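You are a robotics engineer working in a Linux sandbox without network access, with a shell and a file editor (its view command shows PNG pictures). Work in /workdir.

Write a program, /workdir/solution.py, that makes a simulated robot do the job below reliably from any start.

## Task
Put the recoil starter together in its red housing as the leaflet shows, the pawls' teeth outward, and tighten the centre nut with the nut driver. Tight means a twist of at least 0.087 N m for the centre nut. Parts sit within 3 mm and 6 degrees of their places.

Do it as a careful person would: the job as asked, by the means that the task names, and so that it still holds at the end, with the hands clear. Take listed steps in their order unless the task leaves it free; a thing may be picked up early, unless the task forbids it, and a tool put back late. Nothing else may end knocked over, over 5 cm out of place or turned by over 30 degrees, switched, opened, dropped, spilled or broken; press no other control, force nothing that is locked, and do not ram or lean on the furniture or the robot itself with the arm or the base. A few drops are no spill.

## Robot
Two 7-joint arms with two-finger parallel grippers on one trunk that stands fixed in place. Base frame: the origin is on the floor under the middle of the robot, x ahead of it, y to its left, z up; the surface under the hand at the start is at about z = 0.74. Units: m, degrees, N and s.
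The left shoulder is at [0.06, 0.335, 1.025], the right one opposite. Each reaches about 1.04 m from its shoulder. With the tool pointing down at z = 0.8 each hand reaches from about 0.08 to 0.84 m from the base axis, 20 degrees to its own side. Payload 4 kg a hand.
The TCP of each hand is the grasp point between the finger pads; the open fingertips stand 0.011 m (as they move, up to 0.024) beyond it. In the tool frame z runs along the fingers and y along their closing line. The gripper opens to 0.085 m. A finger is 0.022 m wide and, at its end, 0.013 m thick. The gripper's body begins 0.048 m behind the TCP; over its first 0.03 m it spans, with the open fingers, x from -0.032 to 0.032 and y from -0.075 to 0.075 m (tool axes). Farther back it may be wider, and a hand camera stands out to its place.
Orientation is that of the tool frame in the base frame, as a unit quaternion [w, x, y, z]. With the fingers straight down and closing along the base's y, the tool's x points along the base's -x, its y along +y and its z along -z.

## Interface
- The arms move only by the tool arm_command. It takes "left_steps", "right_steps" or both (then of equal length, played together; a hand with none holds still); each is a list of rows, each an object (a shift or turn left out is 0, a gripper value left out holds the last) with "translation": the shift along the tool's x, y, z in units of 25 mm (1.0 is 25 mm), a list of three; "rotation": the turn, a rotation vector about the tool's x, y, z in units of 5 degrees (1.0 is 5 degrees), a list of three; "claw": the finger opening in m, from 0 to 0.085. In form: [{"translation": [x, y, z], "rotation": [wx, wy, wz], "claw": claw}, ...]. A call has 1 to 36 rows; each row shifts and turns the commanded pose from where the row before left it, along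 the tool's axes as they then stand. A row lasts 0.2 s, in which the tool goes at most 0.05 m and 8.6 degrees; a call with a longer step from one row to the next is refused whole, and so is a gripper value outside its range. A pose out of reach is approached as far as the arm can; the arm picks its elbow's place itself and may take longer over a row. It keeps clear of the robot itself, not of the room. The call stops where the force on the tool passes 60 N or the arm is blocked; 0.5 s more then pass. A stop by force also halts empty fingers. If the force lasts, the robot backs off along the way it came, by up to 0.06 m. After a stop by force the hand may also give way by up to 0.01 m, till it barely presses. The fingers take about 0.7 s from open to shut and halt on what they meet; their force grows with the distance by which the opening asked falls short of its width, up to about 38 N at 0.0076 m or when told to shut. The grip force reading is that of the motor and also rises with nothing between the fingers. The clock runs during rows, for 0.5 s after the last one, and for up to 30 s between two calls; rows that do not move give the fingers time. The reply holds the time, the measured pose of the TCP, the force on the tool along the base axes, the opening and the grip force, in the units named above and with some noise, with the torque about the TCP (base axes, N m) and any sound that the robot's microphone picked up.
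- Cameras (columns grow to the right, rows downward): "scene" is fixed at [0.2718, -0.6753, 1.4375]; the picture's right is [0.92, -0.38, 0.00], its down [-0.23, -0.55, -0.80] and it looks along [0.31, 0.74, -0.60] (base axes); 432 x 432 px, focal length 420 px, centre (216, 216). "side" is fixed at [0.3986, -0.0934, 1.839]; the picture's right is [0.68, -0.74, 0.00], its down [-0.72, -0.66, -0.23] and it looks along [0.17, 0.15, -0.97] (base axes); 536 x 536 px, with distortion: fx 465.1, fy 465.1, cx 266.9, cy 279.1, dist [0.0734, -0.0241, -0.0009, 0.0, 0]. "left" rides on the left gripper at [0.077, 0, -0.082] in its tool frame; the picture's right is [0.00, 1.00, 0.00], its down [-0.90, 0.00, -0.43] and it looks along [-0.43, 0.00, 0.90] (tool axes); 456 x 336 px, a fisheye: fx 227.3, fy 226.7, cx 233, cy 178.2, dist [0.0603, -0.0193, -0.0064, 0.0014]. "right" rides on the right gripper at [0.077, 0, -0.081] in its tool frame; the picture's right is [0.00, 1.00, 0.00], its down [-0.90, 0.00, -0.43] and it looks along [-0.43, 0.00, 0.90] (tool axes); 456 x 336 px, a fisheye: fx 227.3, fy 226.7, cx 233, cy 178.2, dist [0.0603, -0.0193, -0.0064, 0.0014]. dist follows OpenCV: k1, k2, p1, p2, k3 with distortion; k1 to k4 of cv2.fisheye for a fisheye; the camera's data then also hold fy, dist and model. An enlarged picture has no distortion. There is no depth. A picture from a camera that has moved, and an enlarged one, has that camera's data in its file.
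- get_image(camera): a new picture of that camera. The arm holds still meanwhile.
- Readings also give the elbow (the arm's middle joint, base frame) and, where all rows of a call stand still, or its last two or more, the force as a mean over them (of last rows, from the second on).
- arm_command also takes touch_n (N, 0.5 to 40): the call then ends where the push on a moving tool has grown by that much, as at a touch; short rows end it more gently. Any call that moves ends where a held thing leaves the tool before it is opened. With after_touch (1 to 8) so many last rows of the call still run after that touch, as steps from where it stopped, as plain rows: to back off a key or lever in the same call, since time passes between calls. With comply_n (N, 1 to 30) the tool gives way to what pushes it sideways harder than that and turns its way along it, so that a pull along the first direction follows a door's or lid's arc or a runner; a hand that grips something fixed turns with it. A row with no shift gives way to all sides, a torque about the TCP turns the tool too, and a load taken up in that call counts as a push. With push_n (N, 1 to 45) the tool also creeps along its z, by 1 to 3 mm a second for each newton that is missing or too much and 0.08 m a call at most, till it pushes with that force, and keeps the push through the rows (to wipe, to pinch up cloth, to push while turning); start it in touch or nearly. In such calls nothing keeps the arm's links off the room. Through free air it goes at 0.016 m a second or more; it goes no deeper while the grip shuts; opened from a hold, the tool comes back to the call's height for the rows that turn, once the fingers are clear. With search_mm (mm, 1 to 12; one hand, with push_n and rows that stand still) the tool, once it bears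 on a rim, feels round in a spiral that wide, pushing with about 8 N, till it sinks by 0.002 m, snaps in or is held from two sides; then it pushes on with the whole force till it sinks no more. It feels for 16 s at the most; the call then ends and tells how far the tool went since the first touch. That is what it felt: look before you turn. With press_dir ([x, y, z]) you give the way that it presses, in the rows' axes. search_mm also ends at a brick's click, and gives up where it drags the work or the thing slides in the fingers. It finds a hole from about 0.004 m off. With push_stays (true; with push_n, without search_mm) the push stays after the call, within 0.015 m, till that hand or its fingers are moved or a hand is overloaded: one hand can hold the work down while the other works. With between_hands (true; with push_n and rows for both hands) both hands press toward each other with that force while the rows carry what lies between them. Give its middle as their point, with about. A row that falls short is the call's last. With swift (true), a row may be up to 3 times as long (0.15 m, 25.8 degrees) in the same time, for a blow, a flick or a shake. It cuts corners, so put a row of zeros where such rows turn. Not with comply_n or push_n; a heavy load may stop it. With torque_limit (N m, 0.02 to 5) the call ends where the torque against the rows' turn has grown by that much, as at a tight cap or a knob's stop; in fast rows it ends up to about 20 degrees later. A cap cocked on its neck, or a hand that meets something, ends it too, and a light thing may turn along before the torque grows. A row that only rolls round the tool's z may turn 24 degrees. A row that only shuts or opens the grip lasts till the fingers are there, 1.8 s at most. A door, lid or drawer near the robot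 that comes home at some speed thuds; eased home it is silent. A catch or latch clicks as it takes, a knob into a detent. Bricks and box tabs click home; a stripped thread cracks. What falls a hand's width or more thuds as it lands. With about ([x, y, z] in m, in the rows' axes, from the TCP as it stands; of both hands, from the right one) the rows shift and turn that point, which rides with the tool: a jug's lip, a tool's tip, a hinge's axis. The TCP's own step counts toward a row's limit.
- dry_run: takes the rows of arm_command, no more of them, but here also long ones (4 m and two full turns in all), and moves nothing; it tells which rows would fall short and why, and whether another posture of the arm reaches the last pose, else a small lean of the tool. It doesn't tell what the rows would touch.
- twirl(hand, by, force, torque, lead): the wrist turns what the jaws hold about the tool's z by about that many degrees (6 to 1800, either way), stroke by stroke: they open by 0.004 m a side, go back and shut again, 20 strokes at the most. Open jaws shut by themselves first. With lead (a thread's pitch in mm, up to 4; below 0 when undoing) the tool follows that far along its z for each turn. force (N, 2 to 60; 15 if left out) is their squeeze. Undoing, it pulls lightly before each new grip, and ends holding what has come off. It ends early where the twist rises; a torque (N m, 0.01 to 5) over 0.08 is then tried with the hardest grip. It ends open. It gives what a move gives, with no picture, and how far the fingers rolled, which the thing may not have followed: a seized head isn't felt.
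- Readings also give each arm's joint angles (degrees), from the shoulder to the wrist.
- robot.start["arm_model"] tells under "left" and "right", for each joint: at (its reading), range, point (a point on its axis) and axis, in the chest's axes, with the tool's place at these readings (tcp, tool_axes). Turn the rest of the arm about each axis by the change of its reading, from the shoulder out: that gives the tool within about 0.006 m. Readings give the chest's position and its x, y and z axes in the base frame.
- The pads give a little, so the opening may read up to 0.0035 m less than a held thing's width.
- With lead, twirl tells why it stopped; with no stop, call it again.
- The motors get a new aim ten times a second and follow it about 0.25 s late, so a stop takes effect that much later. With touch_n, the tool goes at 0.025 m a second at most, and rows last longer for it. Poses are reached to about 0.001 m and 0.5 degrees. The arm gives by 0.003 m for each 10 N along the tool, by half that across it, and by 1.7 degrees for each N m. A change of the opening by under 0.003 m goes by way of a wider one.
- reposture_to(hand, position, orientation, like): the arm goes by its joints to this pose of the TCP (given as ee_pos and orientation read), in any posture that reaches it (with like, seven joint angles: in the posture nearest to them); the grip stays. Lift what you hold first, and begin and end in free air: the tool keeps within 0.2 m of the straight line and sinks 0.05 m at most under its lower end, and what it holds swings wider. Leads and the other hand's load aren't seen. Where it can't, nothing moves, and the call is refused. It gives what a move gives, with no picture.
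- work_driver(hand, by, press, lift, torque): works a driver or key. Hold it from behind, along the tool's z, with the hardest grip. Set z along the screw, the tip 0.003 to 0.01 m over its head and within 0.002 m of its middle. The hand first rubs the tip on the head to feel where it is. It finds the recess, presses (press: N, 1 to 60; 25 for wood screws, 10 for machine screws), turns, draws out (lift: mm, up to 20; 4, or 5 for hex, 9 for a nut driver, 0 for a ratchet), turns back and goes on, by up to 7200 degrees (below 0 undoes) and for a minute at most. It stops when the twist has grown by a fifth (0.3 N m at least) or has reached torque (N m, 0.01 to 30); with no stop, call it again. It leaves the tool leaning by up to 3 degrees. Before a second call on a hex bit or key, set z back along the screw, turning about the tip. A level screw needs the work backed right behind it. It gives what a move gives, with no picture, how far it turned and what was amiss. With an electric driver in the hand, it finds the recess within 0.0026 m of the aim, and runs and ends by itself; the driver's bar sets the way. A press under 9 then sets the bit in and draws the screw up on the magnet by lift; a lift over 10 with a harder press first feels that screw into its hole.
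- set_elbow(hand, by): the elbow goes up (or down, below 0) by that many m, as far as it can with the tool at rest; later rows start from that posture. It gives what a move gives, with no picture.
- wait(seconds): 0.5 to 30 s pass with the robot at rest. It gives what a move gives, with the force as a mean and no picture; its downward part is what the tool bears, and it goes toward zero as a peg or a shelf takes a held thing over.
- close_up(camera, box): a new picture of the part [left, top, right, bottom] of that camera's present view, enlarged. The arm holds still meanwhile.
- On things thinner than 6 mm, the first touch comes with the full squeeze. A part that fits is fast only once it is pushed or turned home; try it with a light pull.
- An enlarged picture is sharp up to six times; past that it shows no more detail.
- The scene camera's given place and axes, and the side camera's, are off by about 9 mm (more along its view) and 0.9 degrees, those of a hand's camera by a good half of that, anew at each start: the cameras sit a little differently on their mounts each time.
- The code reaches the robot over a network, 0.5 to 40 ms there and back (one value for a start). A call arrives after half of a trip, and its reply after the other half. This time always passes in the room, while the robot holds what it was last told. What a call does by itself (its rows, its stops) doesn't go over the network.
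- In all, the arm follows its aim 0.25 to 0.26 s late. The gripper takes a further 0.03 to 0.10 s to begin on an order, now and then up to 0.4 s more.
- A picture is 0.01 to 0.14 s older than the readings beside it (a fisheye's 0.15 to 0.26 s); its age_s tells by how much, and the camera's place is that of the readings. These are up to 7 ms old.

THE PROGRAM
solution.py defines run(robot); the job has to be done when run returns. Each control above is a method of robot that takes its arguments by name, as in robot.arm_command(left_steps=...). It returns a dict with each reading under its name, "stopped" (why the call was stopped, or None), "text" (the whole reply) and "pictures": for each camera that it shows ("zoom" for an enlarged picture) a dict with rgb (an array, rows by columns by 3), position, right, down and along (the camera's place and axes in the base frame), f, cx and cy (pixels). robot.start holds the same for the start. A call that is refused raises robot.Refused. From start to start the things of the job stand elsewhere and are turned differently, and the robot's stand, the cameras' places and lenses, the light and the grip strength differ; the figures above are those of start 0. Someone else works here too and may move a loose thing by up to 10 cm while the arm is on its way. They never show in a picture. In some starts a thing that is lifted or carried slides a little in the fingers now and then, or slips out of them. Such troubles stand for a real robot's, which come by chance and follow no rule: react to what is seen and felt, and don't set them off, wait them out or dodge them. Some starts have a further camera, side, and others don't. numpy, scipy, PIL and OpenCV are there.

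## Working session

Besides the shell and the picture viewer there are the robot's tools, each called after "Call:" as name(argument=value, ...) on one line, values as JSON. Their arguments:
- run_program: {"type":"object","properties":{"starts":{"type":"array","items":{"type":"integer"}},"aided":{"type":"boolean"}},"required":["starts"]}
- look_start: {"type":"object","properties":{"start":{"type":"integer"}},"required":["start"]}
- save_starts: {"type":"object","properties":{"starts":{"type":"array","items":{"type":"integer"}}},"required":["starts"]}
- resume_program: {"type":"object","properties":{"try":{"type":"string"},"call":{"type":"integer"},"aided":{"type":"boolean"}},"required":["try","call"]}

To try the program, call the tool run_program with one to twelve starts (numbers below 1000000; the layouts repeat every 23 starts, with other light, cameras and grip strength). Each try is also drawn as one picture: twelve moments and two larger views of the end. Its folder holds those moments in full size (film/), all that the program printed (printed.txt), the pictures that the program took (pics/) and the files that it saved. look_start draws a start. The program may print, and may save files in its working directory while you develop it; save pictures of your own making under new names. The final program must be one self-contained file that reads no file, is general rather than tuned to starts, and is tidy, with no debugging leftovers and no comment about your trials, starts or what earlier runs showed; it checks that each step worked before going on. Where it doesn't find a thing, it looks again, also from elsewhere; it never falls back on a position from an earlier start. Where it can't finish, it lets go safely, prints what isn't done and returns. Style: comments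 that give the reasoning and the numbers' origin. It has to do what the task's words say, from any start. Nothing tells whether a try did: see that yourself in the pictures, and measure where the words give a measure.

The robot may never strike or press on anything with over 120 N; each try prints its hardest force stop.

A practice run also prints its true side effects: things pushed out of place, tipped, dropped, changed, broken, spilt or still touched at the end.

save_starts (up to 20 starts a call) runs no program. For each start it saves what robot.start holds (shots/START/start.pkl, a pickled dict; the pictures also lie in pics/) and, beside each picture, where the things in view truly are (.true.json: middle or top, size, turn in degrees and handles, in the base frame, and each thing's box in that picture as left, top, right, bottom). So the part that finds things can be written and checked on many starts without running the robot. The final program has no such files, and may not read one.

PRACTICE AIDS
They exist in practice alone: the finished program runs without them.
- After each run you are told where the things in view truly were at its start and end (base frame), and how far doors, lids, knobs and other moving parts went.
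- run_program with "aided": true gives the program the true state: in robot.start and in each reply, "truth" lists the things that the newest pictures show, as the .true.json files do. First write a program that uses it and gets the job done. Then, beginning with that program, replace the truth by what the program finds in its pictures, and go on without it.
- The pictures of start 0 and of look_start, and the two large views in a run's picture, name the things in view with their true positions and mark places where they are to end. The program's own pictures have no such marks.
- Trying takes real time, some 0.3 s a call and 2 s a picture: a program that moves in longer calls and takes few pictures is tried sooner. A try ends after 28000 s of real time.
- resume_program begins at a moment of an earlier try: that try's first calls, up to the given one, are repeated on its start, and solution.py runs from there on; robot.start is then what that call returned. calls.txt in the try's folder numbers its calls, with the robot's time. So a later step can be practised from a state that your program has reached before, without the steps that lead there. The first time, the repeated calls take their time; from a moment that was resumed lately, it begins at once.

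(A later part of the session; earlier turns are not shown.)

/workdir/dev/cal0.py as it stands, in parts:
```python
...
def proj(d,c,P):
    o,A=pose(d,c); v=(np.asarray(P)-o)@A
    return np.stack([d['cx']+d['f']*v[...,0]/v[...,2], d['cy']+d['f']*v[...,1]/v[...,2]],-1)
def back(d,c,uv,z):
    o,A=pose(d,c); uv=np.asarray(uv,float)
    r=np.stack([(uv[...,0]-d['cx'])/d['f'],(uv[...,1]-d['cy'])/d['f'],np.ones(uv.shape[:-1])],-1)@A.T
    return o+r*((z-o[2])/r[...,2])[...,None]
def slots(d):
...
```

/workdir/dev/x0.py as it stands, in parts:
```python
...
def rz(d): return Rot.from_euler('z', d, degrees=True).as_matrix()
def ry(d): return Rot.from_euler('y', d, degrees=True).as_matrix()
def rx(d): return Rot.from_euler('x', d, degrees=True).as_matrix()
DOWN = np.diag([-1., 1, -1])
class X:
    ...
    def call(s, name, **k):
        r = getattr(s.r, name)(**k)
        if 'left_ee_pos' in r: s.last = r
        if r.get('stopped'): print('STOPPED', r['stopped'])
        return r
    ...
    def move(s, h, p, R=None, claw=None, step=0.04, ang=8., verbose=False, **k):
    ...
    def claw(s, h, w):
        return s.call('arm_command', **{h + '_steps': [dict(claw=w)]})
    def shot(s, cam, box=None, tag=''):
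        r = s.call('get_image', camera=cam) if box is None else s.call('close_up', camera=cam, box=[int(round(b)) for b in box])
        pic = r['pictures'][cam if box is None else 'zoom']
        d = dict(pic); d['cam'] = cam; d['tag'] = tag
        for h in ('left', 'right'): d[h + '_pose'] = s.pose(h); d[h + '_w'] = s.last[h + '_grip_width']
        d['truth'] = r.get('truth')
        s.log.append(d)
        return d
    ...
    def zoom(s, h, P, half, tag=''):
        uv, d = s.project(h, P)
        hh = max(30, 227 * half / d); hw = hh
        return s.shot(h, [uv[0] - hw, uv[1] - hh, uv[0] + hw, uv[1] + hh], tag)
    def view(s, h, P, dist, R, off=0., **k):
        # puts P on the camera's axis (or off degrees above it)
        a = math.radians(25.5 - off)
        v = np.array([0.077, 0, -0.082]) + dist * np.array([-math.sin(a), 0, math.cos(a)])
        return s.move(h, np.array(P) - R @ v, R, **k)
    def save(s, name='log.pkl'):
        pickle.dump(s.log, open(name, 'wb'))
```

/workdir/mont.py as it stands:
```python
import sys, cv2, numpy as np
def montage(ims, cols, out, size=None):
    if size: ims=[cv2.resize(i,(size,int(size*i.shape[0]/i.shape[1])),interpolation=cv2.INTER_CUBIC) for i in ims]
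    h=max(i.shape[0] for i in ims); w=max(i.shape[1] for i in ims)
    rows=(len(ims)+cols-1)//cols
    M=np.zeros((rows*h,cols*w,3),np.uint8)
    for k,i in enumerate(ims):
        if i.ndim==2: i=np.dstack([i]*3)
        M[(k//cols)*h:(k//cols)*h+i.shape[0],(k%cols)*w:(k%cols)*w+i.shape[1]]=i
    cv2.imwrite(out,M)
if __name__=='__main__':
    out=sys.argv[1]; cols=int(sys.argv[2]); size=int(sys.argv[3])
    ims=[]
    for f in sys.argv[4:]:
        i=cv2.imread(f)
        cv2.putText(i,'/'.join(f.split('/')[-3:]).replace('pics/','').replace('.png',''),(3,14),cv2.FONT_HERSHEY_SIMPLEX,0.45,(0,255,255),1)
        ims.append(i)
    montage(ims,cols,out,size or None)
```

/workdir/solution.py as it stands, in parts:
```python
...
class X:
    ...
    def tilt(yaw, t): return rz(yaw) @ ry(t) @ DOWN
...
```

Call:
run_program(starts=[0])

```text
start 0: the program ran to its end; ended at 106 s after 99 calls; force stops 0; side effects: none; picture: runs/005_start0/film.png
truly, at the start (base frame, m): spring cassette middle [0.786, 0.215, 0.746], turned -82.0 degrees; blue thrust washer middle [0.606, -0.195, 0.766], turned -96.0 degrees; rope reel middle [0.55, 0.326, 0.755], turned 129.0 degrees; orange pawl middle [0.548, -0.09, 0.747], turned -138.0 degrees; orange pawl middle [0.467, -0.045, 0.759], turned 25.0 degrees; friction spring middle [0.722, -0.149, 0.746], turned -138.0 degrees; guide plate middle [0.745, -0.275, 0.746], turned -115.0 degrees; steel washer middle [0.599, -0.255, 0.765], turned -96.0 degrees; starter parts holder middle [0.55, -0.25, 0.752], turned -96.0 degrees
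truly, at the end (base frame, m): spring cassette middle [0.786, 0.215, 0.746], turned -82.0 degrees; blue thrust washer middle [0.606, -0.195, 0.766], turned -96.0 degrees; rope reel middle [0.55, 0.326, 0.755], turned 129.0 degrees; orange pawl middle [0.548, -0.09, 0.747], turned -138.0 degrees; orange pawl middle [0.467, -0.045, 0.759], turned 25.0 degrees; friction spring middle [0.722, -0.149, 0.746], turned -138.0 degrees; guide plate middle [0.745, -0.275, 0.746], turned -115.0 degrees; steel washer middle [0.599, -0.255, 0.765], turned -96.0 degrees; centre nut middle [0.77, -0.126, 0.742], turned -126.0 degrees; starter parts holder middle [0.55, -0.25, 0.752], turned -96.0 degrees
much as was asked; the commanded pose now lies on the row's line, as far along as the tool got
0.058 0.0586 [0.55, -0.4493, 0.7592] [-0.4, 0.4, -0.1] [0.5509, -0.4497, 0.7591] [0.04, -0.07, 0.36] 0.0
STOPPED stopped in row 9 (right hand): the force on the tool changed by as much as was asked; the commanded pose now lies on the row's line, as far along as the tool got
0.045 0.045 [0.5496, -0.4501, 0.7617] [0.1, 0.0, 0.8] [0.5496, -0.4501, 0.7617] [0.27, 0.04, 0.41] 0.1
STOPPED stopped in row 9 (right hand): the force on the tool changed by as much as was asked; the commanded pose now lies on the row's line, as far along as the tool got
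0.034 0.0345 [0.5494, -0.4497, 0.763] [0.0, 0.5, 0.7] [0.5496, -0.4498, 0.763] [-0.2, 0.08, -0.07] 0.0
STOPPED stopped in row 8 (right hand): the force on the tool changed by as much as was asked; the commanded pose now lies on the row's line, as far along as the tool got
0.022 0.0224 [0.5497, -0.4497, 0.7642] [0.1, 0.3, 0.7] [0.5502, -0.4492, 0.764] [0.13, 0.05, 0.43] 0.1
STOPPED stopped in row 9 (right hand): the force on the tool changed by as much as was asked; the commanded pose now lies on the row's line, as far along as the tool got
0.01 0.0104 [0.5489, -0.45, 0.7642] [-0.1, 0.4, 1.0] [0.5499, -0.4504, 0.7644] [0.0, -0.2, 0.21] 0.4
STOPPED stopped in row 7 (right hand): the force on the tool changed by as much as was asked; the commanded pose now lies on the row's line, as far along as the tool got
0.0 0.0 [0.5502, -0.4502, 0.764] [-0.4, 0.6, 0.2] [0.5502, -0.4502, 0.764] [-0.21, -0.01, 0.09] 27.2
t: 103.0
left_ee_pos: [0.4511, 0.3986, 1.05]
left_orientation: [0.0, 0.0, 1.0, 0.0]
left_contact_force: [0.3, 0.2, 0.4]
left_moment: [0.0, 0.04, 0.02]
left_grip_width: 0.0849
left_finger_force: 0.1
left_joint angles: [-46.1, 18.7, -48.9, 90.2, 14.3, 77.7, 175.6]
left_elbow: [0.1431, 0.4292, 1.4265]
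right_ee_pos: [0.5502, -0.4502, 0.764]
right_orientation: [-0.002, -0.003, 1.0, 0.001]
right_contact_force: [-0.4, 0.6, 0.2]
right_moment: [0.0, 0.0, -0.03]
right_grip_width: 0.0
right_finger_force: 27.2
right_joint angles: [-41.9, 58.7, -50.4, 92.5, 52.9, 55.7, 153.1]
right_elbow: [0.3224, -0.5735, 1.2451]
right joints allow a turn about the tool's z of: [360.0, -30.0]
chest position: [-0.0001, -0.0, 1.0248]
chest axes: [[1.0, 0.0, 0.0], [0.0, 1.0, 0.0], [0.0, 0.0, 1.0]]
stopped in row 7 (right hand): the force on the tool changed by as much as was asked; the commanded pose now lies on the row's line, as far along as the tool got
```

```bash
cd /workdir; grep -v STOPPED runs/005_start0/printed.txt | head -13; cat > dev/cal1.py <<'EOF'
from cal0 import *
L=pickle.load(open('../runs/005_start0/log.pkl','rb'))
for tag in ('h0','h1','h2'):
    V=[d for d in L if d['tag']==tag]
    obs=[]
    for d in V:
        im=d['rgb'].astype(np.float32)
        red=cv2.GaussianBlur(im[...,0]-im[...,1],(0,0),0.7)
        m=(red<0.5*np.percentile(red,70)).astype(np.uint8)
        n,lab,st,ce=cv2.connectedComponentsWithStats(m,connectivity=4)
        uv=[]
        for i in range(1,n):
            if 50<st[i,4]<2900:
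                ys,xs=np.nonzero(lab==i)
                if im[ys,xs].mean()>90: continue
                P=back(d,np.zeros(6),np.c_[xs,ys],0.756)[:,:2]
                w=np.sqrt(np.linalg.eigvalsh(np.cov(P.T))*12)
                if 0.003<w[0]<0.007 and 0.025<w[1]<0.031: uv.append(ce[i])
        uv=np.array(uv); P=back(d,np.zeros(6),uv,0.756)[:,:2]
        c=np.linalg.lstsq(np.c_[2*P,np.ones(len(P))],(P**2).sum(1),rcond=None)[0][:2]
        a=np.degrees(np.arctan2(*(P-c).T[::-1]))
        obs.append((d,uv,np.round((a-10)/20)*20+10))
    def f(x):
        r=[]
        for d,uv,a in obs:
            a=np.radians(a)+x[9]
            P=x[6:9]+x[10]*np.c_[np.cos(a),np.sin(a),0*a]
            r.append((proj(d,x[:6],P)-uv).ravel())
        return np.concatenate(r)
    s=least_squares(f,np.r_[np.zeros(6),0.55,0.055,0.756,0,0.055],x_scale=1e-3)
    np.set_printoptions(suppress=True,linewidth=150)
    print(tag,np.round(s.x*1000,2),'rms',np.sqrt(np.mean(s.fun**2)))
    k=0
    for d,uv,a in obs:
        r=s.fun[k:k+2*len(uv)].reshape(-1,2); k+=2*len(uv); print('  ',len(uv),d['f'],r.mean(0).round(2),r.std(0).round(2), np.round(d['right_pose'][1].T@(d['position']-d['right_pose'][0]),4))
EOF
cd dev; python3 cal1.py
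```

```text
[0.5249, 0.0504, 0.9004] [0.5248, 0.0504, 0.9002] [0.5248, 0.0504, 0.9002] [0.448  0.0501 0.9822] [0.4479 0.0501 0.982 ] [0.4479 0.0501 0.982 ]
[0.5301, 0.05, 0.9689] [0.5301, 0.05, 0.9689] [0.5301, 0.05, 0.9689] [0.4688 0.0499 1.063 ] [0.4689 0.0498 1.063 ] [0.4689 0.0498 1.063 ]
[0.5429, 0.063, 0.8727] [0.5427, 0.0627, 0.8727] [0.5427, 0.0627, 0.8726] [0.4881 0.117  0.9542] [0.4879 0.1165 0.9542] [0.4879 0.1165 0.9541]
[0.5553, 0.1017, 0.9463] [0.555, 0.1018, 0.9469] [0.555, 0.1019, 0.9468] [0.5559 0.1779 1.0284] [0.5554 0.1779 1.0289] [0.5554 0.1779 1.0288]
[0.5557, 0.027, 0.8704] [0.5558, 0.027, 0.8705] [0.5558, 0.027, 0.8705] [0.5561 0.0717 0.9731] [0.5562 0.0716 0.9733] [0.5562 0.0716 0.9732]
[0.5765, 0.0707, 0.8998] [0.5763, 0.0708, 0.8998] [0.5763, 0.0708, 0.8997] [0.6306 0.1247 0.9818] [0.6304 0.1247 0.9818] [0.6304 0.1247 0.9817]
[0.5724, 0.0511, 0.8729] [0.5724, 0.0511, 0.8725] [0.5724, 0.0511, 0.8726] [0.6493 0.0504 0.9544] [0.6493 0.0505 0.9542] [0.6493 0.0505 0.9542]
[0.62, 0.0501, 0.9713] [0.62, 0.0501, 0.9714] [0.62, 0.0501, 0.9714] [0.6972 0.0495 1.0528] [0.6971 0.0495 1.053 ] [0.6971 0.0496 1.053 ]
[0.5549, 0.0673, 0.8737] [0.5549, 0.0673, 0.8736] [0.5549, 0.0673, 0.8736] [0.5548 0.144  0.9552] [0.5548 0.144  0.9551] [0.5548 0.1441 0.9552]
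[0.5381, 0.0489, 0.8732] [0.5381, 0.0486, 0.8731] [0.538, 0.0486, 0.8731] [0.4608 0.0479 0.9548] [0.461  0.0481 0.9547] [0.4609 0.0481 0.9547]
0.085 0.085 [0.5495, -0.4517, 0.7508] [0.7, 0.2, 1.0] [0.5496, -0.4517, 0.7508] [0.1, 0.27, 0.57] 0.1
0.07 0.0704 [0.5495, -0.4496, 0.7561] [-0.9, 0.5, 0.5] [0.5496, -0.4496, 0.7561] [-0.37, -0.04, 0.14] 0.7
0.058 0.0586 [0.55, -0.4493, 0.7592] [-0.4, 0.4, -0.1] [0.5509, -0.4497, 0.7591] [0.04, -0.07, 0.36] 0.0
h0 [  2.95  -0.66   5.32   8.77   1.02   4.33 555.1   49.15 757.02  -3.91  55.6 ] rms 1.5104064433796776
   16 672.4 [ 1.26 -1.89] [0.62 0.43] [ 0.0769 -0.0003 -0.0818]
   18 875.8 [ 0.97 -0.35] [0.51 0.47] [ 0.0767 -0.0002 -0.082 ]
   16 579.8 [-2.29 -2.62] [0.66 0.66] [ 0.0767 -0.0003 -0.0817]
   17 820.1 [0.16 0.62] [0.56 0.38] [ 0.0765  0.0003 -0.0818]
   18 576.1 [1.97 0.13] [0.48 0.61] [ 0.0766  0.     -0.0817]
   16 672.4 [-0.98  0.58] [0.47 0.45] [ 0.0769  0.0002 -0.0816]
   16 579.0 [ 0.74 -0.1 ] [0.48 0.39] [ 0.0769  0.0004 -0.0815]
   17 903.7 [-1.15 -0.05] [0.62 0.52] [ 0.077   0.0004 -0.0817]
   17 579.8 [0.94 0.62] [0.59 0.47] [ 0.0766  0.     -0.0816]
   16 579.8 [-1.96  3.  ] [0.85 0.96] [ 0.0773 -0.0004 -0.0816]
h1 [  3.07  -2.25   5.32   4.8    2.46   1.68 555.15  49.33 755.36  -0.65  55.99] rms 0.43032922482853286
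   16 672.4 [ 0.15 -0.17] [0.55 0.48] [ 0.0769 -0.0003 -0.0818]
   18 875.8 [ 0.2  -0.17] [0.33 0.33] [ 0.0766 -0.0003 -0.0821]
   16 579.8 [ 0.19 -0.1 ] [0.54 0.48] [ 0.0766 -0.0002 -0.0816]
   17 820.1 [-0.06  0.04] [0.42 0.31] [ 0.0763  0.0002 -0.0818]
   18 572.5 [-0.08  0.1 ] [0.24 0.25] [ 0.0766  0.0001 -0.0818]
   16 672.4 [-0.14  0.27] [0.28 0.28] [ 0.0768  0.0004 -0.0816]
   16 579.0 [ 0.1  -0.36] [0.34 0.31] [ 0.0769  0.0004 -0.0817]
   17 903.7 [-0.16 -0.06] [0.23 0.21] [ 0.0771  0.0004 -0.0816]
   17 579.8 [0.04 0.18] [0.52 0.43] [ 0.0766  0.     -0.0816]
   16 579.4 [-0.25  0.24] [0.58 0.49] [ 0.0771 -0.0002 -0.0816]
h2 [  3.07  -2.24   5.45   4.88   2.55   1.39 555.16  49.35 755.27  -0.31  55.97] rms 0.4485020304665106
   16 672.4 [ 0.17 -0.18] [0.54 0.49] [ 0.0769 -0.0003 -0.0818]
   18 875.8 [ 0.19 -0.14] [0.36 0.35] [ 0.0766 -0.0003 -0.0821]
   16 579.8 [ 0.18 -0.16] [0.55 0.47] [ 0.0766 -0.0002 -0.0816]
   17 820.1 [-0.15 -0.06] [0.41 0.31] [ 0.0763  0.0001 -0.0817]
   18 572.5 [-0.09  0.09] [0.27 0.3 ] [ 0.0766  0.0001 -0.0817]
   16 667.5 [0.03 0.43] [0.29 0.25] [ 0.0768  0.0004 -0.0816]
   16 579.0 [-0.01 -0.43] [0.35 0.33] [ 0.0769  0.0004 -0.0816]
   17 903.7 [-0.13 -0.06] [0.24 0.2 ] [ 0.0771  0.0003 -0.0816]
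   17 579.8 [0.02 0.22] [0.53 0.47] [ 0.0767  0.     -0.0817]
   16 579.4 [-0.23  0.26] [0.55 0.54] [ 0.0771 -0.0002 -0.0816]
```

```bash
cd /workdir
cat > dev/meas.py <<'EOF'
from cal0 import *
from mont import montage
import sys
np.set_printoptions(suppress=True,linewidth=150,precision=2)
L=pickle.load(open('../runs/004_start0/log.pkl','rb'))
C={'right':np.array([3.07,-2.25,5.32,4.8,2.46,1.68])/1000}
# left: refit with known radius
V=[d for d in L if d['tag']=='housing' and d['cam']=='left']
obs=[]
for d in V:
    uv=np.array([c for c,_ in slots(d)]); P=back(d,np.zeros(6),uv,0.756)[:,:2]
    c=np.linalg.lstsq(np.c_[2*P,np.ones(len(P))],(P**2).sum(1),rcond=None)[0][:2]
    a=np.degrees(np.arctan2(*(P-c).T[::-1])); obs.append((d,uv,np.radians(np.round((a-10)/20)*20+10)))
s=least_squares(lambda x:np.concatenate([(proj(d,x,np.array([.55515,.04933,.7553])+.056*np.c_[np.cos(a),np.sin(a),0*a])-uv).ravel() for d,uv,a in obs]),np.zeros(6),x_scale=1e-3)
C['left']=s.x
def tri(pts):
    f=lambda P:np.concatenate([proj(L[i],C[L[i]['cam']],P)-uv for i,uv in pts])
    s=least_squares(f,[.55,0,.76],x_scale=1e-3); return s.x*1000, np.abs(s.fun).max().round(1)
def plane(d,O,U,V,half,n=500,c=None,step=5):
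    g=(np.arange(n)-(n-1)/2)*2*half/n
    P=np.array(O)+g[None,:,None]*np.array(U)-g[:,None,None]*np.array(V)
    uv=proj(d,C[d['cam']] if c is None else c,P).astype(np.float32)
    im=cv2.remap(d['rgb'][...,::-1],uv[...,0],uv[...,1],cv2.INTER_CUBIC).copy()
    ov=im.copy()
    for k in range(-int(half*1000/step),int(half*1000/step)+1):
        p=int(round((n-1)/2+k*step/1000/(2*half/n))); col=(0,255,255) if k==0 else (0,255,0)
        cv2.line(ov,(p,0),(p,n),col,1); cv2.line(ov,(0,p),(n,p),col,1)
    return cv2.addWeighted(im,0.75,ov,0.25,0)
def ring(ids,x0,fixr=False,fixz=False,arc=None):
    x=np.array(x0,float)
    a=np.linspace(0,2*np.pi,90,endpoint=False); U=np.c_[np.cos(a),np.sin(a),0*a]
    for W in (10,8,6,4,3,2,2):
        obs=[]
        for i in ids:
            d=L[i]; c=C[d['cam']]
            uv=proj(d,c,x[:3]+x[3]*U); t=np.roll(uv,-1,0)-np.roll(uv,1,0); n=np.c_[t[:,1],-t[:,0]]; n/=np.linalg.norm(n,axis=1)[:,None]
            s=np.arange(-W-1,W+1.01,0.25); Q=(uv[:,None]+s[None,:,None]*n[:,None]).astype(np.float32)
            pr=cv2.remap(cv2.GaussianBlur(d['rgb'].astype(np.float32),(0,0),1),Q[...,0],Q[...,1],cv2.INTER_LINEAR)
            g=np.linalg.norm(pr[:,8:]-pr[:,:-8],axis=2); k=g.argmax(1)
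            obs.append((d,c,uv+s[4:-4][k][:,None]*n,n,np.minimum(g.max(1)/15,1)))
        f=lambda y:np.concatenate([w*((proj(d,c,y[:3]+y[3]*U)-q)*n).sum(1) for d,c,q,n,w in obs]+[[1e6*fixr*(y[3]-x0[3]),1e6*fixz*(y[2]-x0[2])]])
        r=least_squares(f,x,x_scale=1e-3,loss='cauchy',f_scale=W/3); x=r.x
    return x*1000, np.median(np.abs(r.fun)).round(2)
if __name__=='__main__':
    print('left cal',C['left']*1000)
    print('stud top',tri([(3,(238,425)),(5,(232,356)),(7,(240,305))]))
    H=[.55515,.04933]
    print('stud top ring',ring([3,5,7],H+[.829,.0021]))
    print('post top',ring([3,5,7],H+[.805,.007]))
    for r in (.078,.081,.084):
      for z in (.776,.78): print('rim',r,z,ring([0,2,4,6],H+[z,r]))
    print('blue',ring([13,14,15],[.606,-.195,.769,.016]),ring([13,14,15],[.606,-.195,.769,.0075]))
    print('steel',ring([16,17,18],[.599,-.255,.766,.0105]),ring([16,17,18],[.599,-.255,.766,.0033]))
    print('plate',ring([19,20,21],[.745,-.275,.742,.034]),ring([19,20,21],[.745,-.275,.752,.014]),ring([19,20,21],[.745,-.275,.752,.0035]))
    print('spring',ring([22,23,24],[.722,-.149,.752,.0103]),ring([22,23,24],[.722,-.149,.752,.008]))
    print('nut',ring([25,26,27],[.77,-.126,.745,.003]),ring([25,26,27],[.77,-.126,.745,.0053]))
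    print('cassette',[ring([40,41],[.786,.215,.752,r],fixz=True) for r in (.029,.027,.0105,.008)])
    print('reel',[ring([42,43,44],[.55,.326,z,r]) for z,r in ((.758,.07),(.77,.008))])
EOF
cd dev; cp ../mont.py .; python3 meas.py
```

```text
left cal [-3.62 -1.94  4.27 -1.88  0.04  6.25]
stud top (array([555.55,  49.31, 836.29]), np.float64(3.6))
stud top ring (array([555.6 ,  48.51, 827.56,   2.07]), np.float64(0.43))
post top (array([555.06,  49.33, 811.51,   5.39]), np.float64(1.07))
rim 0.078 0.776 (array([551.93,  52.88, 781.93,  77.4 ]), np.float64(0.5))
rim 0.078 0.78 (array([555.58,  49.41, 782.22,  81.98]), np.float64(0.61))
rim 0.081 0.776 (array([555.61,  49.41, 782.22,  81.99]), np.float64(0.61))
rim 0.081 0.78 (array([555.67,  49.41, 782.18,  82.05]), np.float64(0.56))
rim 0.084 0.776 (array([555.59,  49.41, 782.17,  82.01]), np.float64(0.6))
rim 0.084 0.78 (array([555.59,  49.41, 782.21,  81.98]), np.float64(0.61))
blue (array([ 606.2 , -195.67,  767.99,   16.9 ]), np.float64(0.52)) (array([ 606.23, -195.72,  768.45,    7.72]), np.float64(0.55))
steel (array([ 599.42, -255.08,  766.77,   10.81]), np.float64(0.75)) (array([ 599.71, -255.21,  767.11,    3.31]), np.float64(0.72))
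plate (array([ 745.36, -275.53,  741.51,   33.55]), np.float64(0.76)) (array([ 745.29, -275.63,  751.3 ,   13.77]), np.float64(0.66)) (array([ 745.45, -275.97,  751.57,    3.49]), np.float64(0.51))
spring (array([ 722.08, -148.88,  751.6 ,   10.08]), np.float64(0.48)) (array([ 722.06, -148.86,  751.92,    8.08]), np.float64(0.49))
nut (array([ 769.61, -126.83,  743.81,    3.32]), np.float64(0.59)) (array([ 769.61, -126.61,  743.84,    4.97]), np.float64(0.8))
cassette [(array([785.85, 214.15, 752.  ,  26.99]), np.float64(0.87)), (array([785.9 , 214.12, 752.  ,  26.96]), np.float64(0.96)), (array([784.3 , 213.48, 752.  ,   9.93]), np.float64(0.78)), (array([784.3 , 213.53, 752.  ,   9.92]), np.float64(0.83))]
reel [(array([548.69, 326.14, 755.52,  69.  ]), np.float64(0.5)), (array([548.85, 325.99, 769.15,   7.62]), np.float64(0.74))]
```

```bash
cd /workdir/dev; cat > m2.py <<'EOF'
from meas import *
def rot(d): a=np.radians(d); return np.array([np.cos(a),np.sin(a),0]),np.array([-np.sin(a),np.cos(a),0])
Z=[0,0,1]
ims=[plane(L[9],[.55515,.04933,.80],[1,0,0],Z,0.05),
 plane(L[8],[.55515,.04933,.80],[1,0,0],Z,0.05),
 plane(L[10],[.548,-.09,.755],*rot(-138),0.02,step=2),
 plane(L[42],[.5488,.326,.77],*rot(129),0.05),
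 plane(L[6],[.55515,.04933,.752],*rot(0),0.13,step=10),
 plane(L[6],[.55515,.04933,.782],*rot(0),0.13,step=10),
]
montage(ims,3,'../v/a.png')
montage([plane(L[38],[.726,.018,.752],*rot(-102),0.13,n=900,step=10),plane(L[37],[.726,.018,.752],*rot(-102),0.13,n=900,step=10)],1,'../v/b.png')
im=cv2.imread('../v/b.png'); cv2.imwrite('../v/b.png',np.vstack([im[330:570],im[1230:1470]]))
EOF
python3 m2.py
```

```text
(no output)
```

View /workdir/v/a.png

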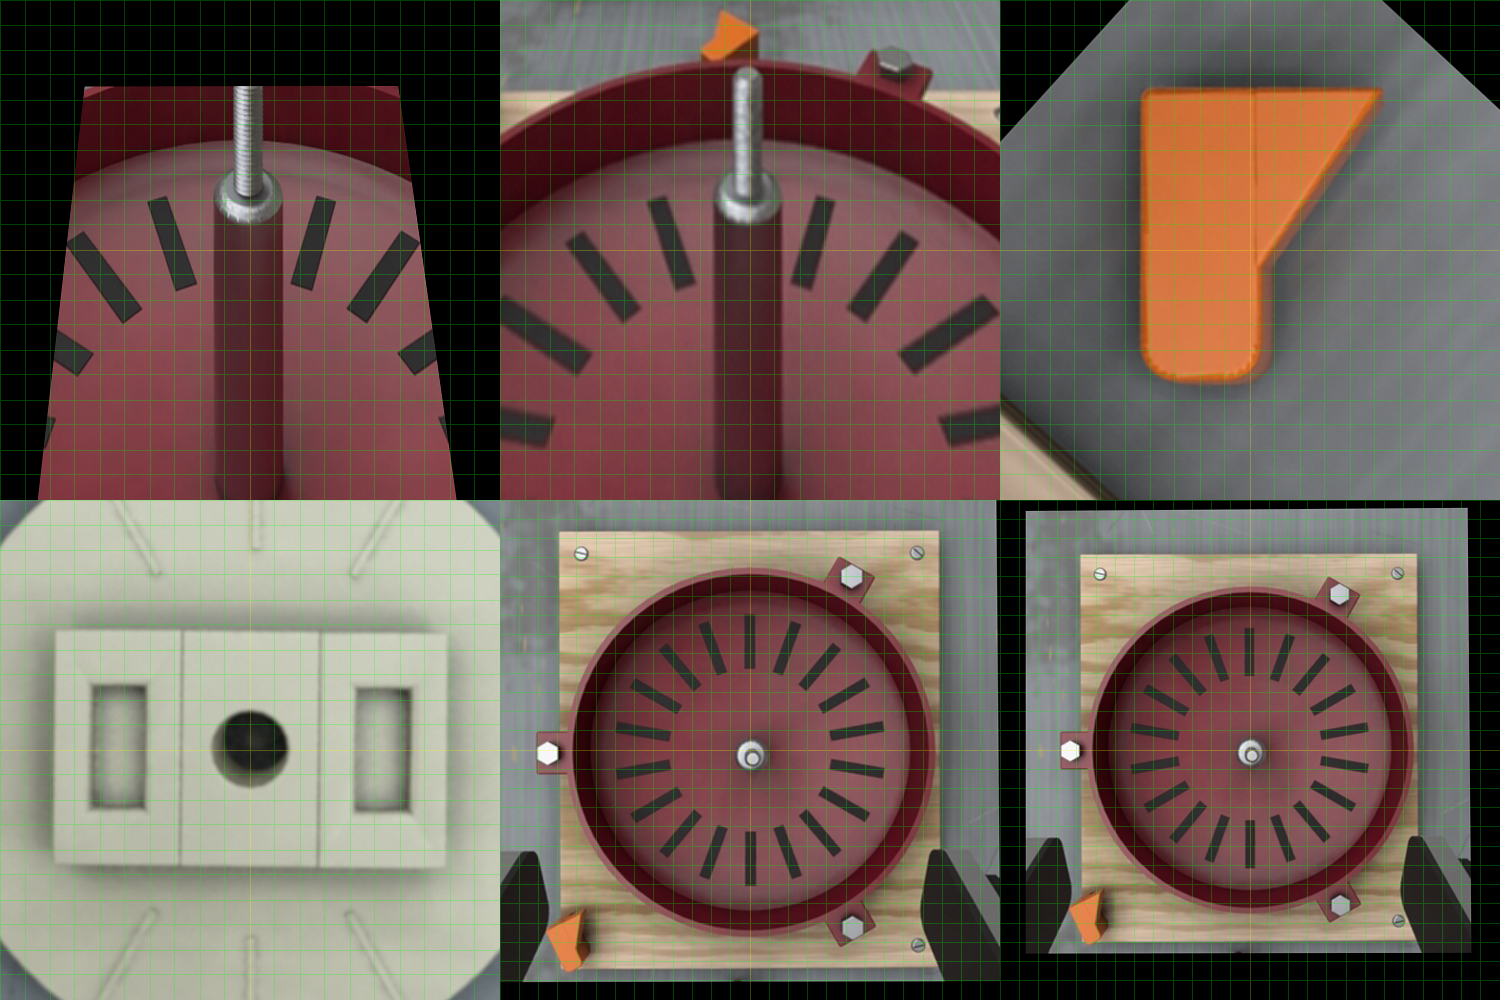

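View /workdir/v/b.png

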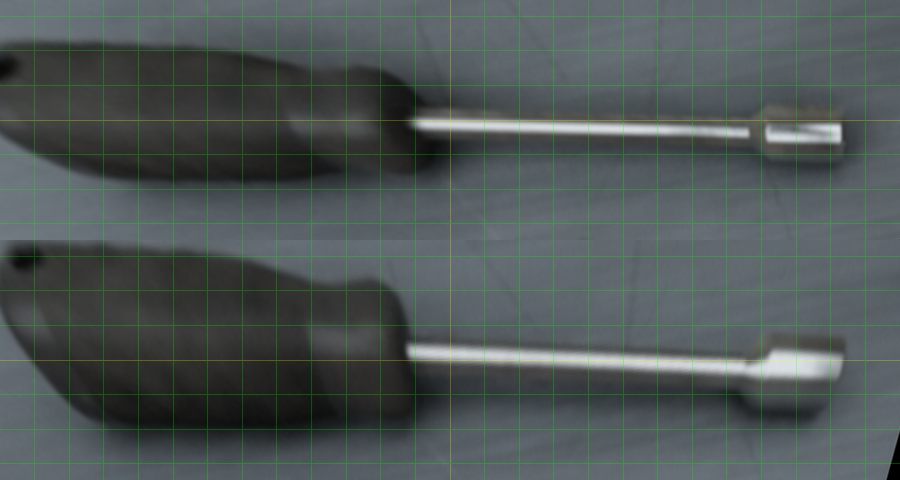

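```bash
cd /workdir
cat dev/x0.py > solution.py; cat >> solution.py <<'EOF'
def run(robot):
    x = X(robot)
    def tilt(yaw, t): return rz(yaw) @ ry(t) @ DOWN
    x.move('left', [0.45, 0.40, 1.05], DOWN)
    # dry runs
    for rows in ([dict(translation=[-4, 0, 4])], [dict(translation=[-4, 0, 4]), dict(translation=[-20, 0, 4])], [dict(rotation=[0, 0, -25])], [dict(rotation=[0, 0, 25]), dict(rotation=[0, 0, 25])], [dict(translation=[0, 22, 0])]):
        r = robot.dry_run(right_steps=rows); print({k: v for k, v in r.items()})
    # positioning noise
    x.move('right', [0.555, 0.05, 0.88], tilt(-30, 0))
    R = tilt(-30, 0); rng = np.random.default_rng(0); log = []
    for i in range(60):
        d = np.array([0, 0, -0.001]) if i < 15 else rng.normal(0, 0.0002 if i < 35 else 0.0006, 3)
        r = x.call('arm_command', right_steps=[dict(translation=(R.T @ d / 0.025).tolist())] + [dict()] * (2 if i % 2 else 0))
        log.append((d, r['right_ee_pos'], r['right_orientation'], r['right_joint angles']))
    pickle.dump(log, open('noise.pkl', 'wb'))
    def shots(h, P, d, yaw, t, half, tag, off=0):
        x.view(h, P, d, tilt(yaw, t), off=off); x.call('wait', seconds=0.5); x.zoom(h, P, half, tag)
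    a = np.array([np.cos(np.radians(-102)), np.sin(np.radians(-102)), 0]); D = np.array([0.726, 0.018, 0.755])
    for yaw, t in ((0, -5), (0, -35), (-60, -10)):
        shots('right', D - 0.07 * a, 0.22, yaw, t, 0.065, 'handle')
        shots('right', D + 0.08 * a, 0.22, yaw, t, 0.05, 'tip')
    for yaw, t in ((0, 10), (-90, 0), (0, -30)):
        shots('right', [0.55, -0.25, 0.756], 0.33, yaw, t, 0.14, 'holder', off=10)
    for P, yaw in (([0.6, -0.15, 1.0], 20), ([0.58, 0.1, 1.1], 0), ([0.6, 0.1, 0.95], 0)):
        x.move('right', P, tilt(yaw, -35)); x.call('wait', seconds=0.5); x.shot('right', [65, 0, 401, 336], 'leaflet')
    # the left gripper seen by the right camera
    x.move('right', [0.45, -0.3, 1.0], DOWN)
    x.move('left', [0.5, 0.15, 0.92], DOWN, claw=0.03)
    x.view('right', [0.5, 0.15, 1.0], 0.42, rx(64.5) @ rz(-90) @ rz(180) @ DOWN if False else rx(90) @ rz(0) @ DOWN, verbose=True)
    for yaw, w in ((0, 0.03), (90, 0.03), (90, 0.085), (180, 0.0), (90, 0.0)):
        x.move('left', [0.5, 0.15, 0.92], tilt(yaw, 0), claw=w); x.claw('left', w); x.call('wait', seconds=0.5)
        x.zoom('right', [0.5, 0.15, 1.03], 0.15, 'gripper')
        x.zoom('right', [0.5, 0.15, 0.93], 0.05, 'fingers')
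    x.save()
EOF
```

```text
(no output)
```

Call:
run_program(starts=[0], aided=true)

```text
start 0: the program ran to its end; ended at 129 s after 131 calls; force stops 0; side effects: none; picture: runs/006_start0/film.png
truly, at the start (base frame, m): spring cassette middle [0.786, 0.215, 0.746], turned -82.0 degrees; blue thrust washer middle [0.606, -0.195, 0.766], turned -96.0 degrees; rope reel middle [0.55, 0.326, 0.755], turned 129.0 degrees; orange pawl middle [0.548, -0.09, 0.747], turned -138.0 degrees; orange pawl middle [0.467, -0.045, 0.759], turned 25.0 degrees; friction spring middle [0.722, -0.149, 0.746], turned -138.0 degrees; guide plate middle [0.745, -0.275, 0.746], turned -115.0 degrees; steel washer middle [0.599, -0.255, 0.765], turned -96.0 degrees; starter parts holder middle [0.55, -0.25, 0.752], turned -96.0 degrees
truly, at the end (base frame, m): spring cassette middle [0.786, 0.215, 0.746], turned -82.0 degrees; blue thrust washer middle [0.606, -0.195, 0.766], turned -96.0 degrees; rope reel middle [0.55, 0.326, 0.755], turned 129.0 degrees; orange pawl middle [0.548, -0.09, 0.747], turned -138.0 degrees; orange pawl middle [0.467, -0.045, 0.759], turned 25.0 degrees; friction spring middle [0.722, -0.149, 0.746], turned -138.0 degrees; guide plate middle [0.745, -0.275, 0.746], turned -115.0 degrees; steel washer middle [0.599, -0.255, 0.765], turned -96.0 degrees; starter parts holder middle [0.55, -0.25, 0.752], turned -96.0 degrees; nut driver middle [0.726, 0.018, 0.755], turned -102.0 degrees
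 25.0, 'tilt': 0, 'foot_top_z': [0.752, 0.767]}, {'name': 'friction spring', 'centre': [0.722, -0.149, 0.746], 'size': [0.021, 0.021, 0.012], 'yaw': -138.0, 'tilt': 0, 'foot_top_z': [0.74, 0.752]}, {'name': 'guide plate', 'centre': [0.745, -0.275, 0.746], 'size': [0.068, 0.068, 0.012], 'yaw': -115.0, 'tilt': 0, 'foot_top_z': [0.74, 0.752]}, {'name': 'steel washer', 'centre': [0.599, -0.255, 0.765], 'size': [0.022, 0.021, 0.002], 'yaw': -96.0, 'tilt': 0, 'foot_top_z': [0.764, 0.766]}, {'name': 'starter parts holder', 'centre': [0.55, -0.25, 0.752], 'size': [0.2, 0.18, 0.024], 'yaw': -96.0, 'tilt': 0, 'foot_top_z': [0.74, 0.764]}], 'pictures': {}}
{'stopped': None, 'text': 'right hand would fall short: row 1 (row 1: joint 6 at its end (1 is at the shoulder); short by 0.179 m and 0.0 degrees; no clear posture reaches the last pose from here)', 'right hand would fall short': 'row 1 (row 1: joint 6 at its end (1 is at the shoulder); short by 0.179 m and 0.0 degrees; no clear posture reaches the last pose from here)', 'truth': [{'name': 'spring cassette', 'centre': [0.786, 0.215, 0.746], 'size': [0.058, 0.058, 0.012], 'yaw': -82.0, 'tilt': 0, 'foot_top_z': [0.74, 0.752]}, {'name': 'blue thrust washer', 'centre': [0.606, -0.195, 0.766], 'size': [0.034, 0.032, 0.005], 'yaw': -96.0, 'tilt': 0, 'foot_top_z': [0.764, 0.769]}, {'name': 'rope reel', 'centre': [0.55, 0.326, 0.755], 'size': [0.14, 0.14, 0.03], 'yaw': 129.0, 'tilt': 0, 'foot_top_z': [0.74, 0.77]}, {'name': 'orange pawl', 'centre': [0.548, -0.09, 0.747], 'size': [0.02, 0.024, 0.015], 'yaw': -138.0, 'tilt': 0, 'foot_top_z': [0.74, 0.755]}, {'name': 'orange pawl', 'centre': [0.467, -0.045, 0.759], 'size': [0.02, 0.024, 0.015], 'yaw': 25.0, 'tilt': 0, 'foot_top_z': [0.752, 0.767]}, {'name': 'friction spring', 'centre': [0.722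, -0.149, 0.746], 'size': [0.021, 0.021, 0.012], 'yaw': -138.0, 'tilt': 0, 'foot_top_z': [0.74, 0.752]}, {'name': 'guide plate', 'centre': [0.745, -0.275, 0.746], 'size': [0.068, 0.068, 0.012], 'yaw': -115.0, 'tilt': 0, 'foot_top_z': [0.74, 0.752]}, {'name': 'steel washer', 'centre': [0.599, -0.255, 0.765], 'size': [0.022, 0.021, 0.002], 'yaw': -96.0, 'tilt': 0, 'foot_top_z': [0.764, 0.766]}, {'name': 'starter parts holder', 'centre': [0.55, -0.25, 0.752], 'size': [0.2, 0.18, 0.024], 'yaw': -96.0, 'tilt': 0, 'foot_top_z': [0.74, 0.764]}], 'pictures': {}}
right t 108.8 err mm [ 0.21 -0.31  1.7 ] deg [ 0.4  -0.   -0.32] F [-0.2, 0.6, -0.9] q [-66.0, 96.8, -88.3, 122.2, 9.4, 33.6, 176.5] []
```

```bash
cd /workdir; head -c 2500 runs/006_start0/printed.txt; python3 - <<'EOF'
import pickle, numpy as np
np.set_printoptions(suppress=True,linewidth=170,precision=2)
L=pickle.load(open('runs/006_start0/noise.pkl','rb'))
c=np.cumsum([l[0] for l in L],0); p=np.array([l[1] for l in L]); e=(p-c); e=(e-e.mean(0))*1000
for i in range(0,44): print(i,c[i]*1000,e[i],np.array(L[i][3]))
print(e.std(0))
EOF
```

```text
{'stopped': None, 'text': 'every row is in reach', 'every row is in reach': '', 'truth': [{'name': 'spring cassette', 'centre': [0.786, 0.215, 0.746], 'size': [0.058, 0.058, 0.012], 'yaw': -82.0, 'tilt': 0, 'foot_top_z': [0.74, 0.752]}, {'name': 'blue thrust washer', 'centre': [0.606, -0.195, 0.766], 'size': [0.034, 0.032, 0.005], 'yaw': -96.0, 'tilt': 0, 'foot_top_z': [0.764, 0.769]}, {'name': 'rope reel', 'centre': [0.55, 0.326, 0.755], 'size': [0.14, 0.14, 0.03], 'yaw': 129.0, 'tilt': 0, 'foot_top_z': [0.74, 0.77]}, {'name': 'orange pawl', 'centre': [0.548, -0.09, 0.747], 'size': [0.02, 0.024, 0.015], 'yaw': -138.0, 'tilt': 0, 'foot_top_z': [0.74, 0.755]}, {'name': 'orange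 pawl', 'centre': [0.467, -0.045, 0.759], 'size': [0.02, 0.024, 0.015], 'yaw': 25.0, 'tilt': 0, 'foot_top_z': [0.752, 0.767]}, {'name': 'friction spring', 'centre': [0.722, -0.149, 0.746], 'size': [0.021, 0.021, 0.012], 'yaw': -138.0, 'tilt': 0, 'foot_top_z': [0.74, 0.752]}, {'name': 'guide plate', 'centre': [0.745, -0.275, 0.746], 'size': [0.068, 0.068, 0.012], 'yaw': -115.0, 'tilt': 0, 'foot_top_z': [0.74, 0.752]}, {'name': 'steel washer', 'centre': [0.599, -0.255, 0.765], 'size': [0.022, 0.021, 0.002], 'yaw': -96.0, 'tilt': 0, 'foot_top_z': [0.764, 0.766]}, {'name': 'starter parts holder', 'centre': [0.55, -0.25, 0.752], 'size': [0.2, 0.18, 0.024], 'yaw': -96.0, 'tilt': 0, 'foot_top_z': [0.74, 0.764]}], 'pictures': {}}
{'stopped': None, 'text': 'right hand would fall short: row 2 (row 2: joint 4 at its end (1 is at the shoulder); short by 0.282 m and 0.0 degrees; no clear posture reaches the last pose from here)', 'right hand would fall short': 'row 2 (row 2: joint 4 at its end (1 is at the shoulder); short by 0.282 m and 0.0 degrees; no clear posture reaches the last pose from here)', 'truth': [{'name': 'spring cassette', 'centre': [0.786, 0.215, 0.746], 'size': [0.058, 0.058, 0.012], 'yaw': -82.0, 'tilt': 0, 'foot_top_z': [0.74, 0.752]}, {'name': 'blue thrust washer', 'centre': [0.606, -0.195, 0.766], 'size': [0.034, 0.032, 0.005], 'yaw': -96.0, 'tilt': 0, 'foot_top_z': [0.764, 0.769]}, {'name': 'rope reel', 'centre': [0.55, 0.326, 0.755], 'size': [0.14, 0.14, 0.03], 'yaw': 129.0, 'tilt': 0, 'foot_top_z': [0.74, 0.77]}, {'name': 'orange pawl', 'centre': [0.548, -0.09, 0.747], 'size': [0.02, 0.024, 0.015], 'yaw': -138.0, 'tilt': 0, 'foot_top_z': [0.74, 0.755]}, {'name': 'orange pawl', 'centre': [0.467, -0.045, 0.759], 'size': [0.02, 0.024, 0.015], 'yaw': 25.0, 'tilt':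 0, 'foot_top_0 [ 0.  0. -1.] [-0.4   0.5  -0.66] [ 21.3  57.5 -42.8  56.6  36.1  77.4  93. ]
1 [ 0.  0. -2.] [-0.4   0.6  -0.66] [ 21.3  57.5 -42.8  56.7  36.2  77.3  93. ]
2 [ 0.  0. -3.] [ 0.6   0.2  -0.26] [ 21.3  57.7 -42.7  56.5  36.2  77.3  93.1]
3 [ 0.  0. -4.] [ 0.6   0.3  -0.56] [ 21.3  57.7 -42.7  56.7  36.2  77.1  93. ]
4 [ 0.  0. -5.] [ 0.5   0.2  -0.56] [ 21.3  57.8 -42.7  56.7  36.2  77.   93. ]
5 [ 0.  0. -6.] [ 0.1  -0.7  -0.56] [ 21.1  57.7 -42.7  57.1  36.3  76.7  92.9]
6 [ 0.  0. -7.] [ 0.3  -0.9  -0.46] [ 21.1  57.8 -42.6  57.2  36.3  76.6  92.9]
7 [ 0.  0. -8.] [-0.2  -0.8  -0.86] [ 21.1  57.8 -42.6  57.3  36.3  76.5  92.8]
8 [ 0.  0. -9.] [-0.1  -0.8   0.24] [ 21.1  57.8 -42.6  57.3  36.3  76.5  92.8]
9 [  0.   0. -10.] [ 0.2  -0.6  -0.06] [ 21.1  57.9 -42.6  57.4  36.3  76.3  92.8]
10 [  0.   0. -11.] [ 0.2  -0.5  -0.26] [ 21.1  58.  -42.5  57.4  36.4  76.2  92.8]
11 [  0.   0. -12.] [ 0.2  -0.5  -0.26] [ 21.1  58.1 -42.5  57.5  36.4  76.1  92.8]
12 [  0.   0. -13.] [ 0.2  -0.5  -0.46] [ 21.1  58.1 -42.5  57.6  36.4  75.9  92.7]
13 [  0.   0. -14.] [ 0.1  -0.4  -0.46] [ 21.1  58.2 -42.4  57.7  36.5  75.8  92.7]
14 [  0.   0. -15.] [ 0.2  -0.4  -0.46] [ 21.1  58.2 -42.4  57.8  36.5  75.7  92.7]
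15 [  0.03  -0.03 -14.87] [ 0.38  0.02 -0.69] [ 21.2  58.3 -42.4  57.6  36.5  75.8  92.7]
16 [  0.05  -0.13 -14.8 ] [ 0.45  0.13 -0.46] [ 21.2  58.3 -42.4  57.6  36.5  75.8  92.7]
17 [  0.31   0.06 -14.94] [ 0.19 -0.16 -0.42] [ 21.2  58.3 -42.4  57.6  36.5  75.8  92.7]
18 [  0.05  -0.07 -14.93] [ 0.45  0.07 -0.33] [ 21.2  58.3 -42.4  57.6  36.5  75.8  92.7]
19 [ -0.41  -0.11 -15.18] [-0.19 -0.49  0.22] [ 21.1  58.1 -42.4  58.   36.4  75.6  92.6]
20 [ -0.56  -0.22 -15.24] [ 0.86 -1.18  0.28] [ 21.   58.2 -42.4  57.8  36.4  75.7  92.7]
21 [ -0.48  -0.01 -15.27] [ 1.18 -0.09  0.01] [ 21.2  58.3 -42.4  57.6  36.5  75.8  92.7]
22 [ -0.2   -0.15 -15.2 ] [0.   0.44 0.24] [ 21.2  58.2 -42.4  57.7  36.4  75.7  92.6]
23 [ -0.02  -0.13 -15.35] [-0.08  0.32  0.39] [ 21.2  58.2 -42.4  57.7  36.4  75.7  92.6]
24 [ -0.21  -0.22 -15.3 ] [0.11 0.42 0.34] [ 21.2  58.2 -42.4  57.7  36.4  75.7  92.6]
25 [ -0.41  -0.26 -15.34] [0.31 0.46 0.37] [ 21.2  58.2 -42.4  57.7  36.4  75.7  92.6]
26 [ -0.3   -0.22 -15.27] [0.2  0.41 0.3 ] [ 21.2  58.2 -42.4  57.7  36.4  75.7  92.6]
27 [ -0.43  -0.24 -15.11] [0.03 0.44 1.05] [ 21.2  58.1 -42.4  57.6  36.4  75.8  92.7]
28 [ -0.13  -0.5  -14.81] [-0.27  0.69  0.64] [ 21.2  58.2 -42.4  57.6  36.4  75.8  92.7]
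29 [  0.14  -0.34 -14.75] [-0.54  0.54  0.59] [ 21.2  58.2 -42.4  57.6  36.4  75.8  92.7]
30 [  0.07  -0.05 -14.36] [-0.47  0.24  0.2 ] [ 21.2  58.2 -42.4  57.6  36.4  75.8  92.7]
31 [  0.44   0.22 -14.29] [-0.84 -0.02  0.13] [ 21.2  58.2 -42.4  57.6  36.4  75.8  92.7]
32 [  0.19   0.21 -14.16] [-0.59 -0.02 -0.  ] [ 21.2  58.2 -42.4  57.6  36.4  75.8  92.7]
33 [ -0.06   0.29 -14.07] [-0.34 -0.1  -0.09] [ 21.2  58.2 -42.4  57.6  36.4  75.8  92.7]
34 [  0.08   0.06 -14.2 ] [-0.47  0.14  0.04] [ 21.2  58.2 -42.4  57.6  36.4  75.8  92.7]
35 [ -0.19  -0.65 -13.16] [ 0.39 -0.46  0.1 ] [ 21.1  58.  -42.4  57.7  36.4  75.9  92.8]
36 [ -0.48  -0.45 -13.32] [-0.42 -0.26  0.15] [ 21.1  58.  -42.4  57.8  36.4  75.8  92.6]
37 [  0.47   0.34 -12.94] [ 0.23 -0.65 -0.13] [ 21.2  58.2 -42.4  57.4  36.4  76.   92.8]
38 [ -0.86   0.38 -12.53] [-0.54  0.62  0.66] [ 21.3  57.9 -42.4  57.7  36.3  76.   92.6]
39 [ -0.25   0.01 -11.43] [-0.05  0.19  0.37] [ 21.3  58.  -42.4  57.4  36.3  76.2  92.8]
40 [ -1.05  -0.39 -10.87] [ 0.75  0.59 -0.19] [ 21.3  58.  -42.4  57.4  36.3  76.2  92.8]
41 [ -1.02   0.81 -10.76] [ 0.62 -0.51  0.8 ] [ 21.3  57.9 -42.4  57.3  36.2  76.3  92.8]
42 [ -1.4    0.58 -11.41] [-0.    0.11  0.35] [ 21.3  57.9 -42.4  57.6  36.3  76.1  92.6]
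43 [ -2.16   0.96 -11.06] [-0.24  0.04  0.3 ] [ 21.3  57.8 -42.4  57.7  36.2  76.1  92.5]
[0.42 0.47 0.44]
```

```bash
cd /workdir; grep -o "'text': '[^']*'" runs/006_start0/printed.txt; grep -o "'text': \"[^\"]*\"" runs/006_start0/printed.txt; python3 - <<'EOF'
import pickle, cv2
from mont import montage
L=pickle.load(open('runs/006_start0/log.pkl','rb'))
def im(i):
    a=L[i]['rgb'][...,::-1].copy(); cv2.putText(a,f"{i} {L[i]['tag']}",(3,14),0,0.5,(0,255,255),1); return a
montage([im(i) for i in (0,1,2,3,4,6,9,10,11,12,14,16,18,15,17,21)],4,'v/a.png',400)
EOF
```

```text
'text': 'every row is in reach'
'text': 'right hand would fall short: row 2 (row 2: joint 4 at its end (1 is at the shoulder); short by 0.282 m and 0.0 degrees; no clear posture reaches the last pose from here)'
'text': 'right hand would fall short: row 1 (row 1: joint 6, 7 at its end (1 is at the shoulder); short by 0.001 m and 49.0 degrees; another posture of the arm reaches the last pose)'
'text': 'every row is in reach'
'text': 'right hand would fall short: row 1 (row 1: joint 6 at its end (1 is at the shoulder); short by 0.179 m and 0.0 degrees; no clear posture reaches the last pose from here)'
```

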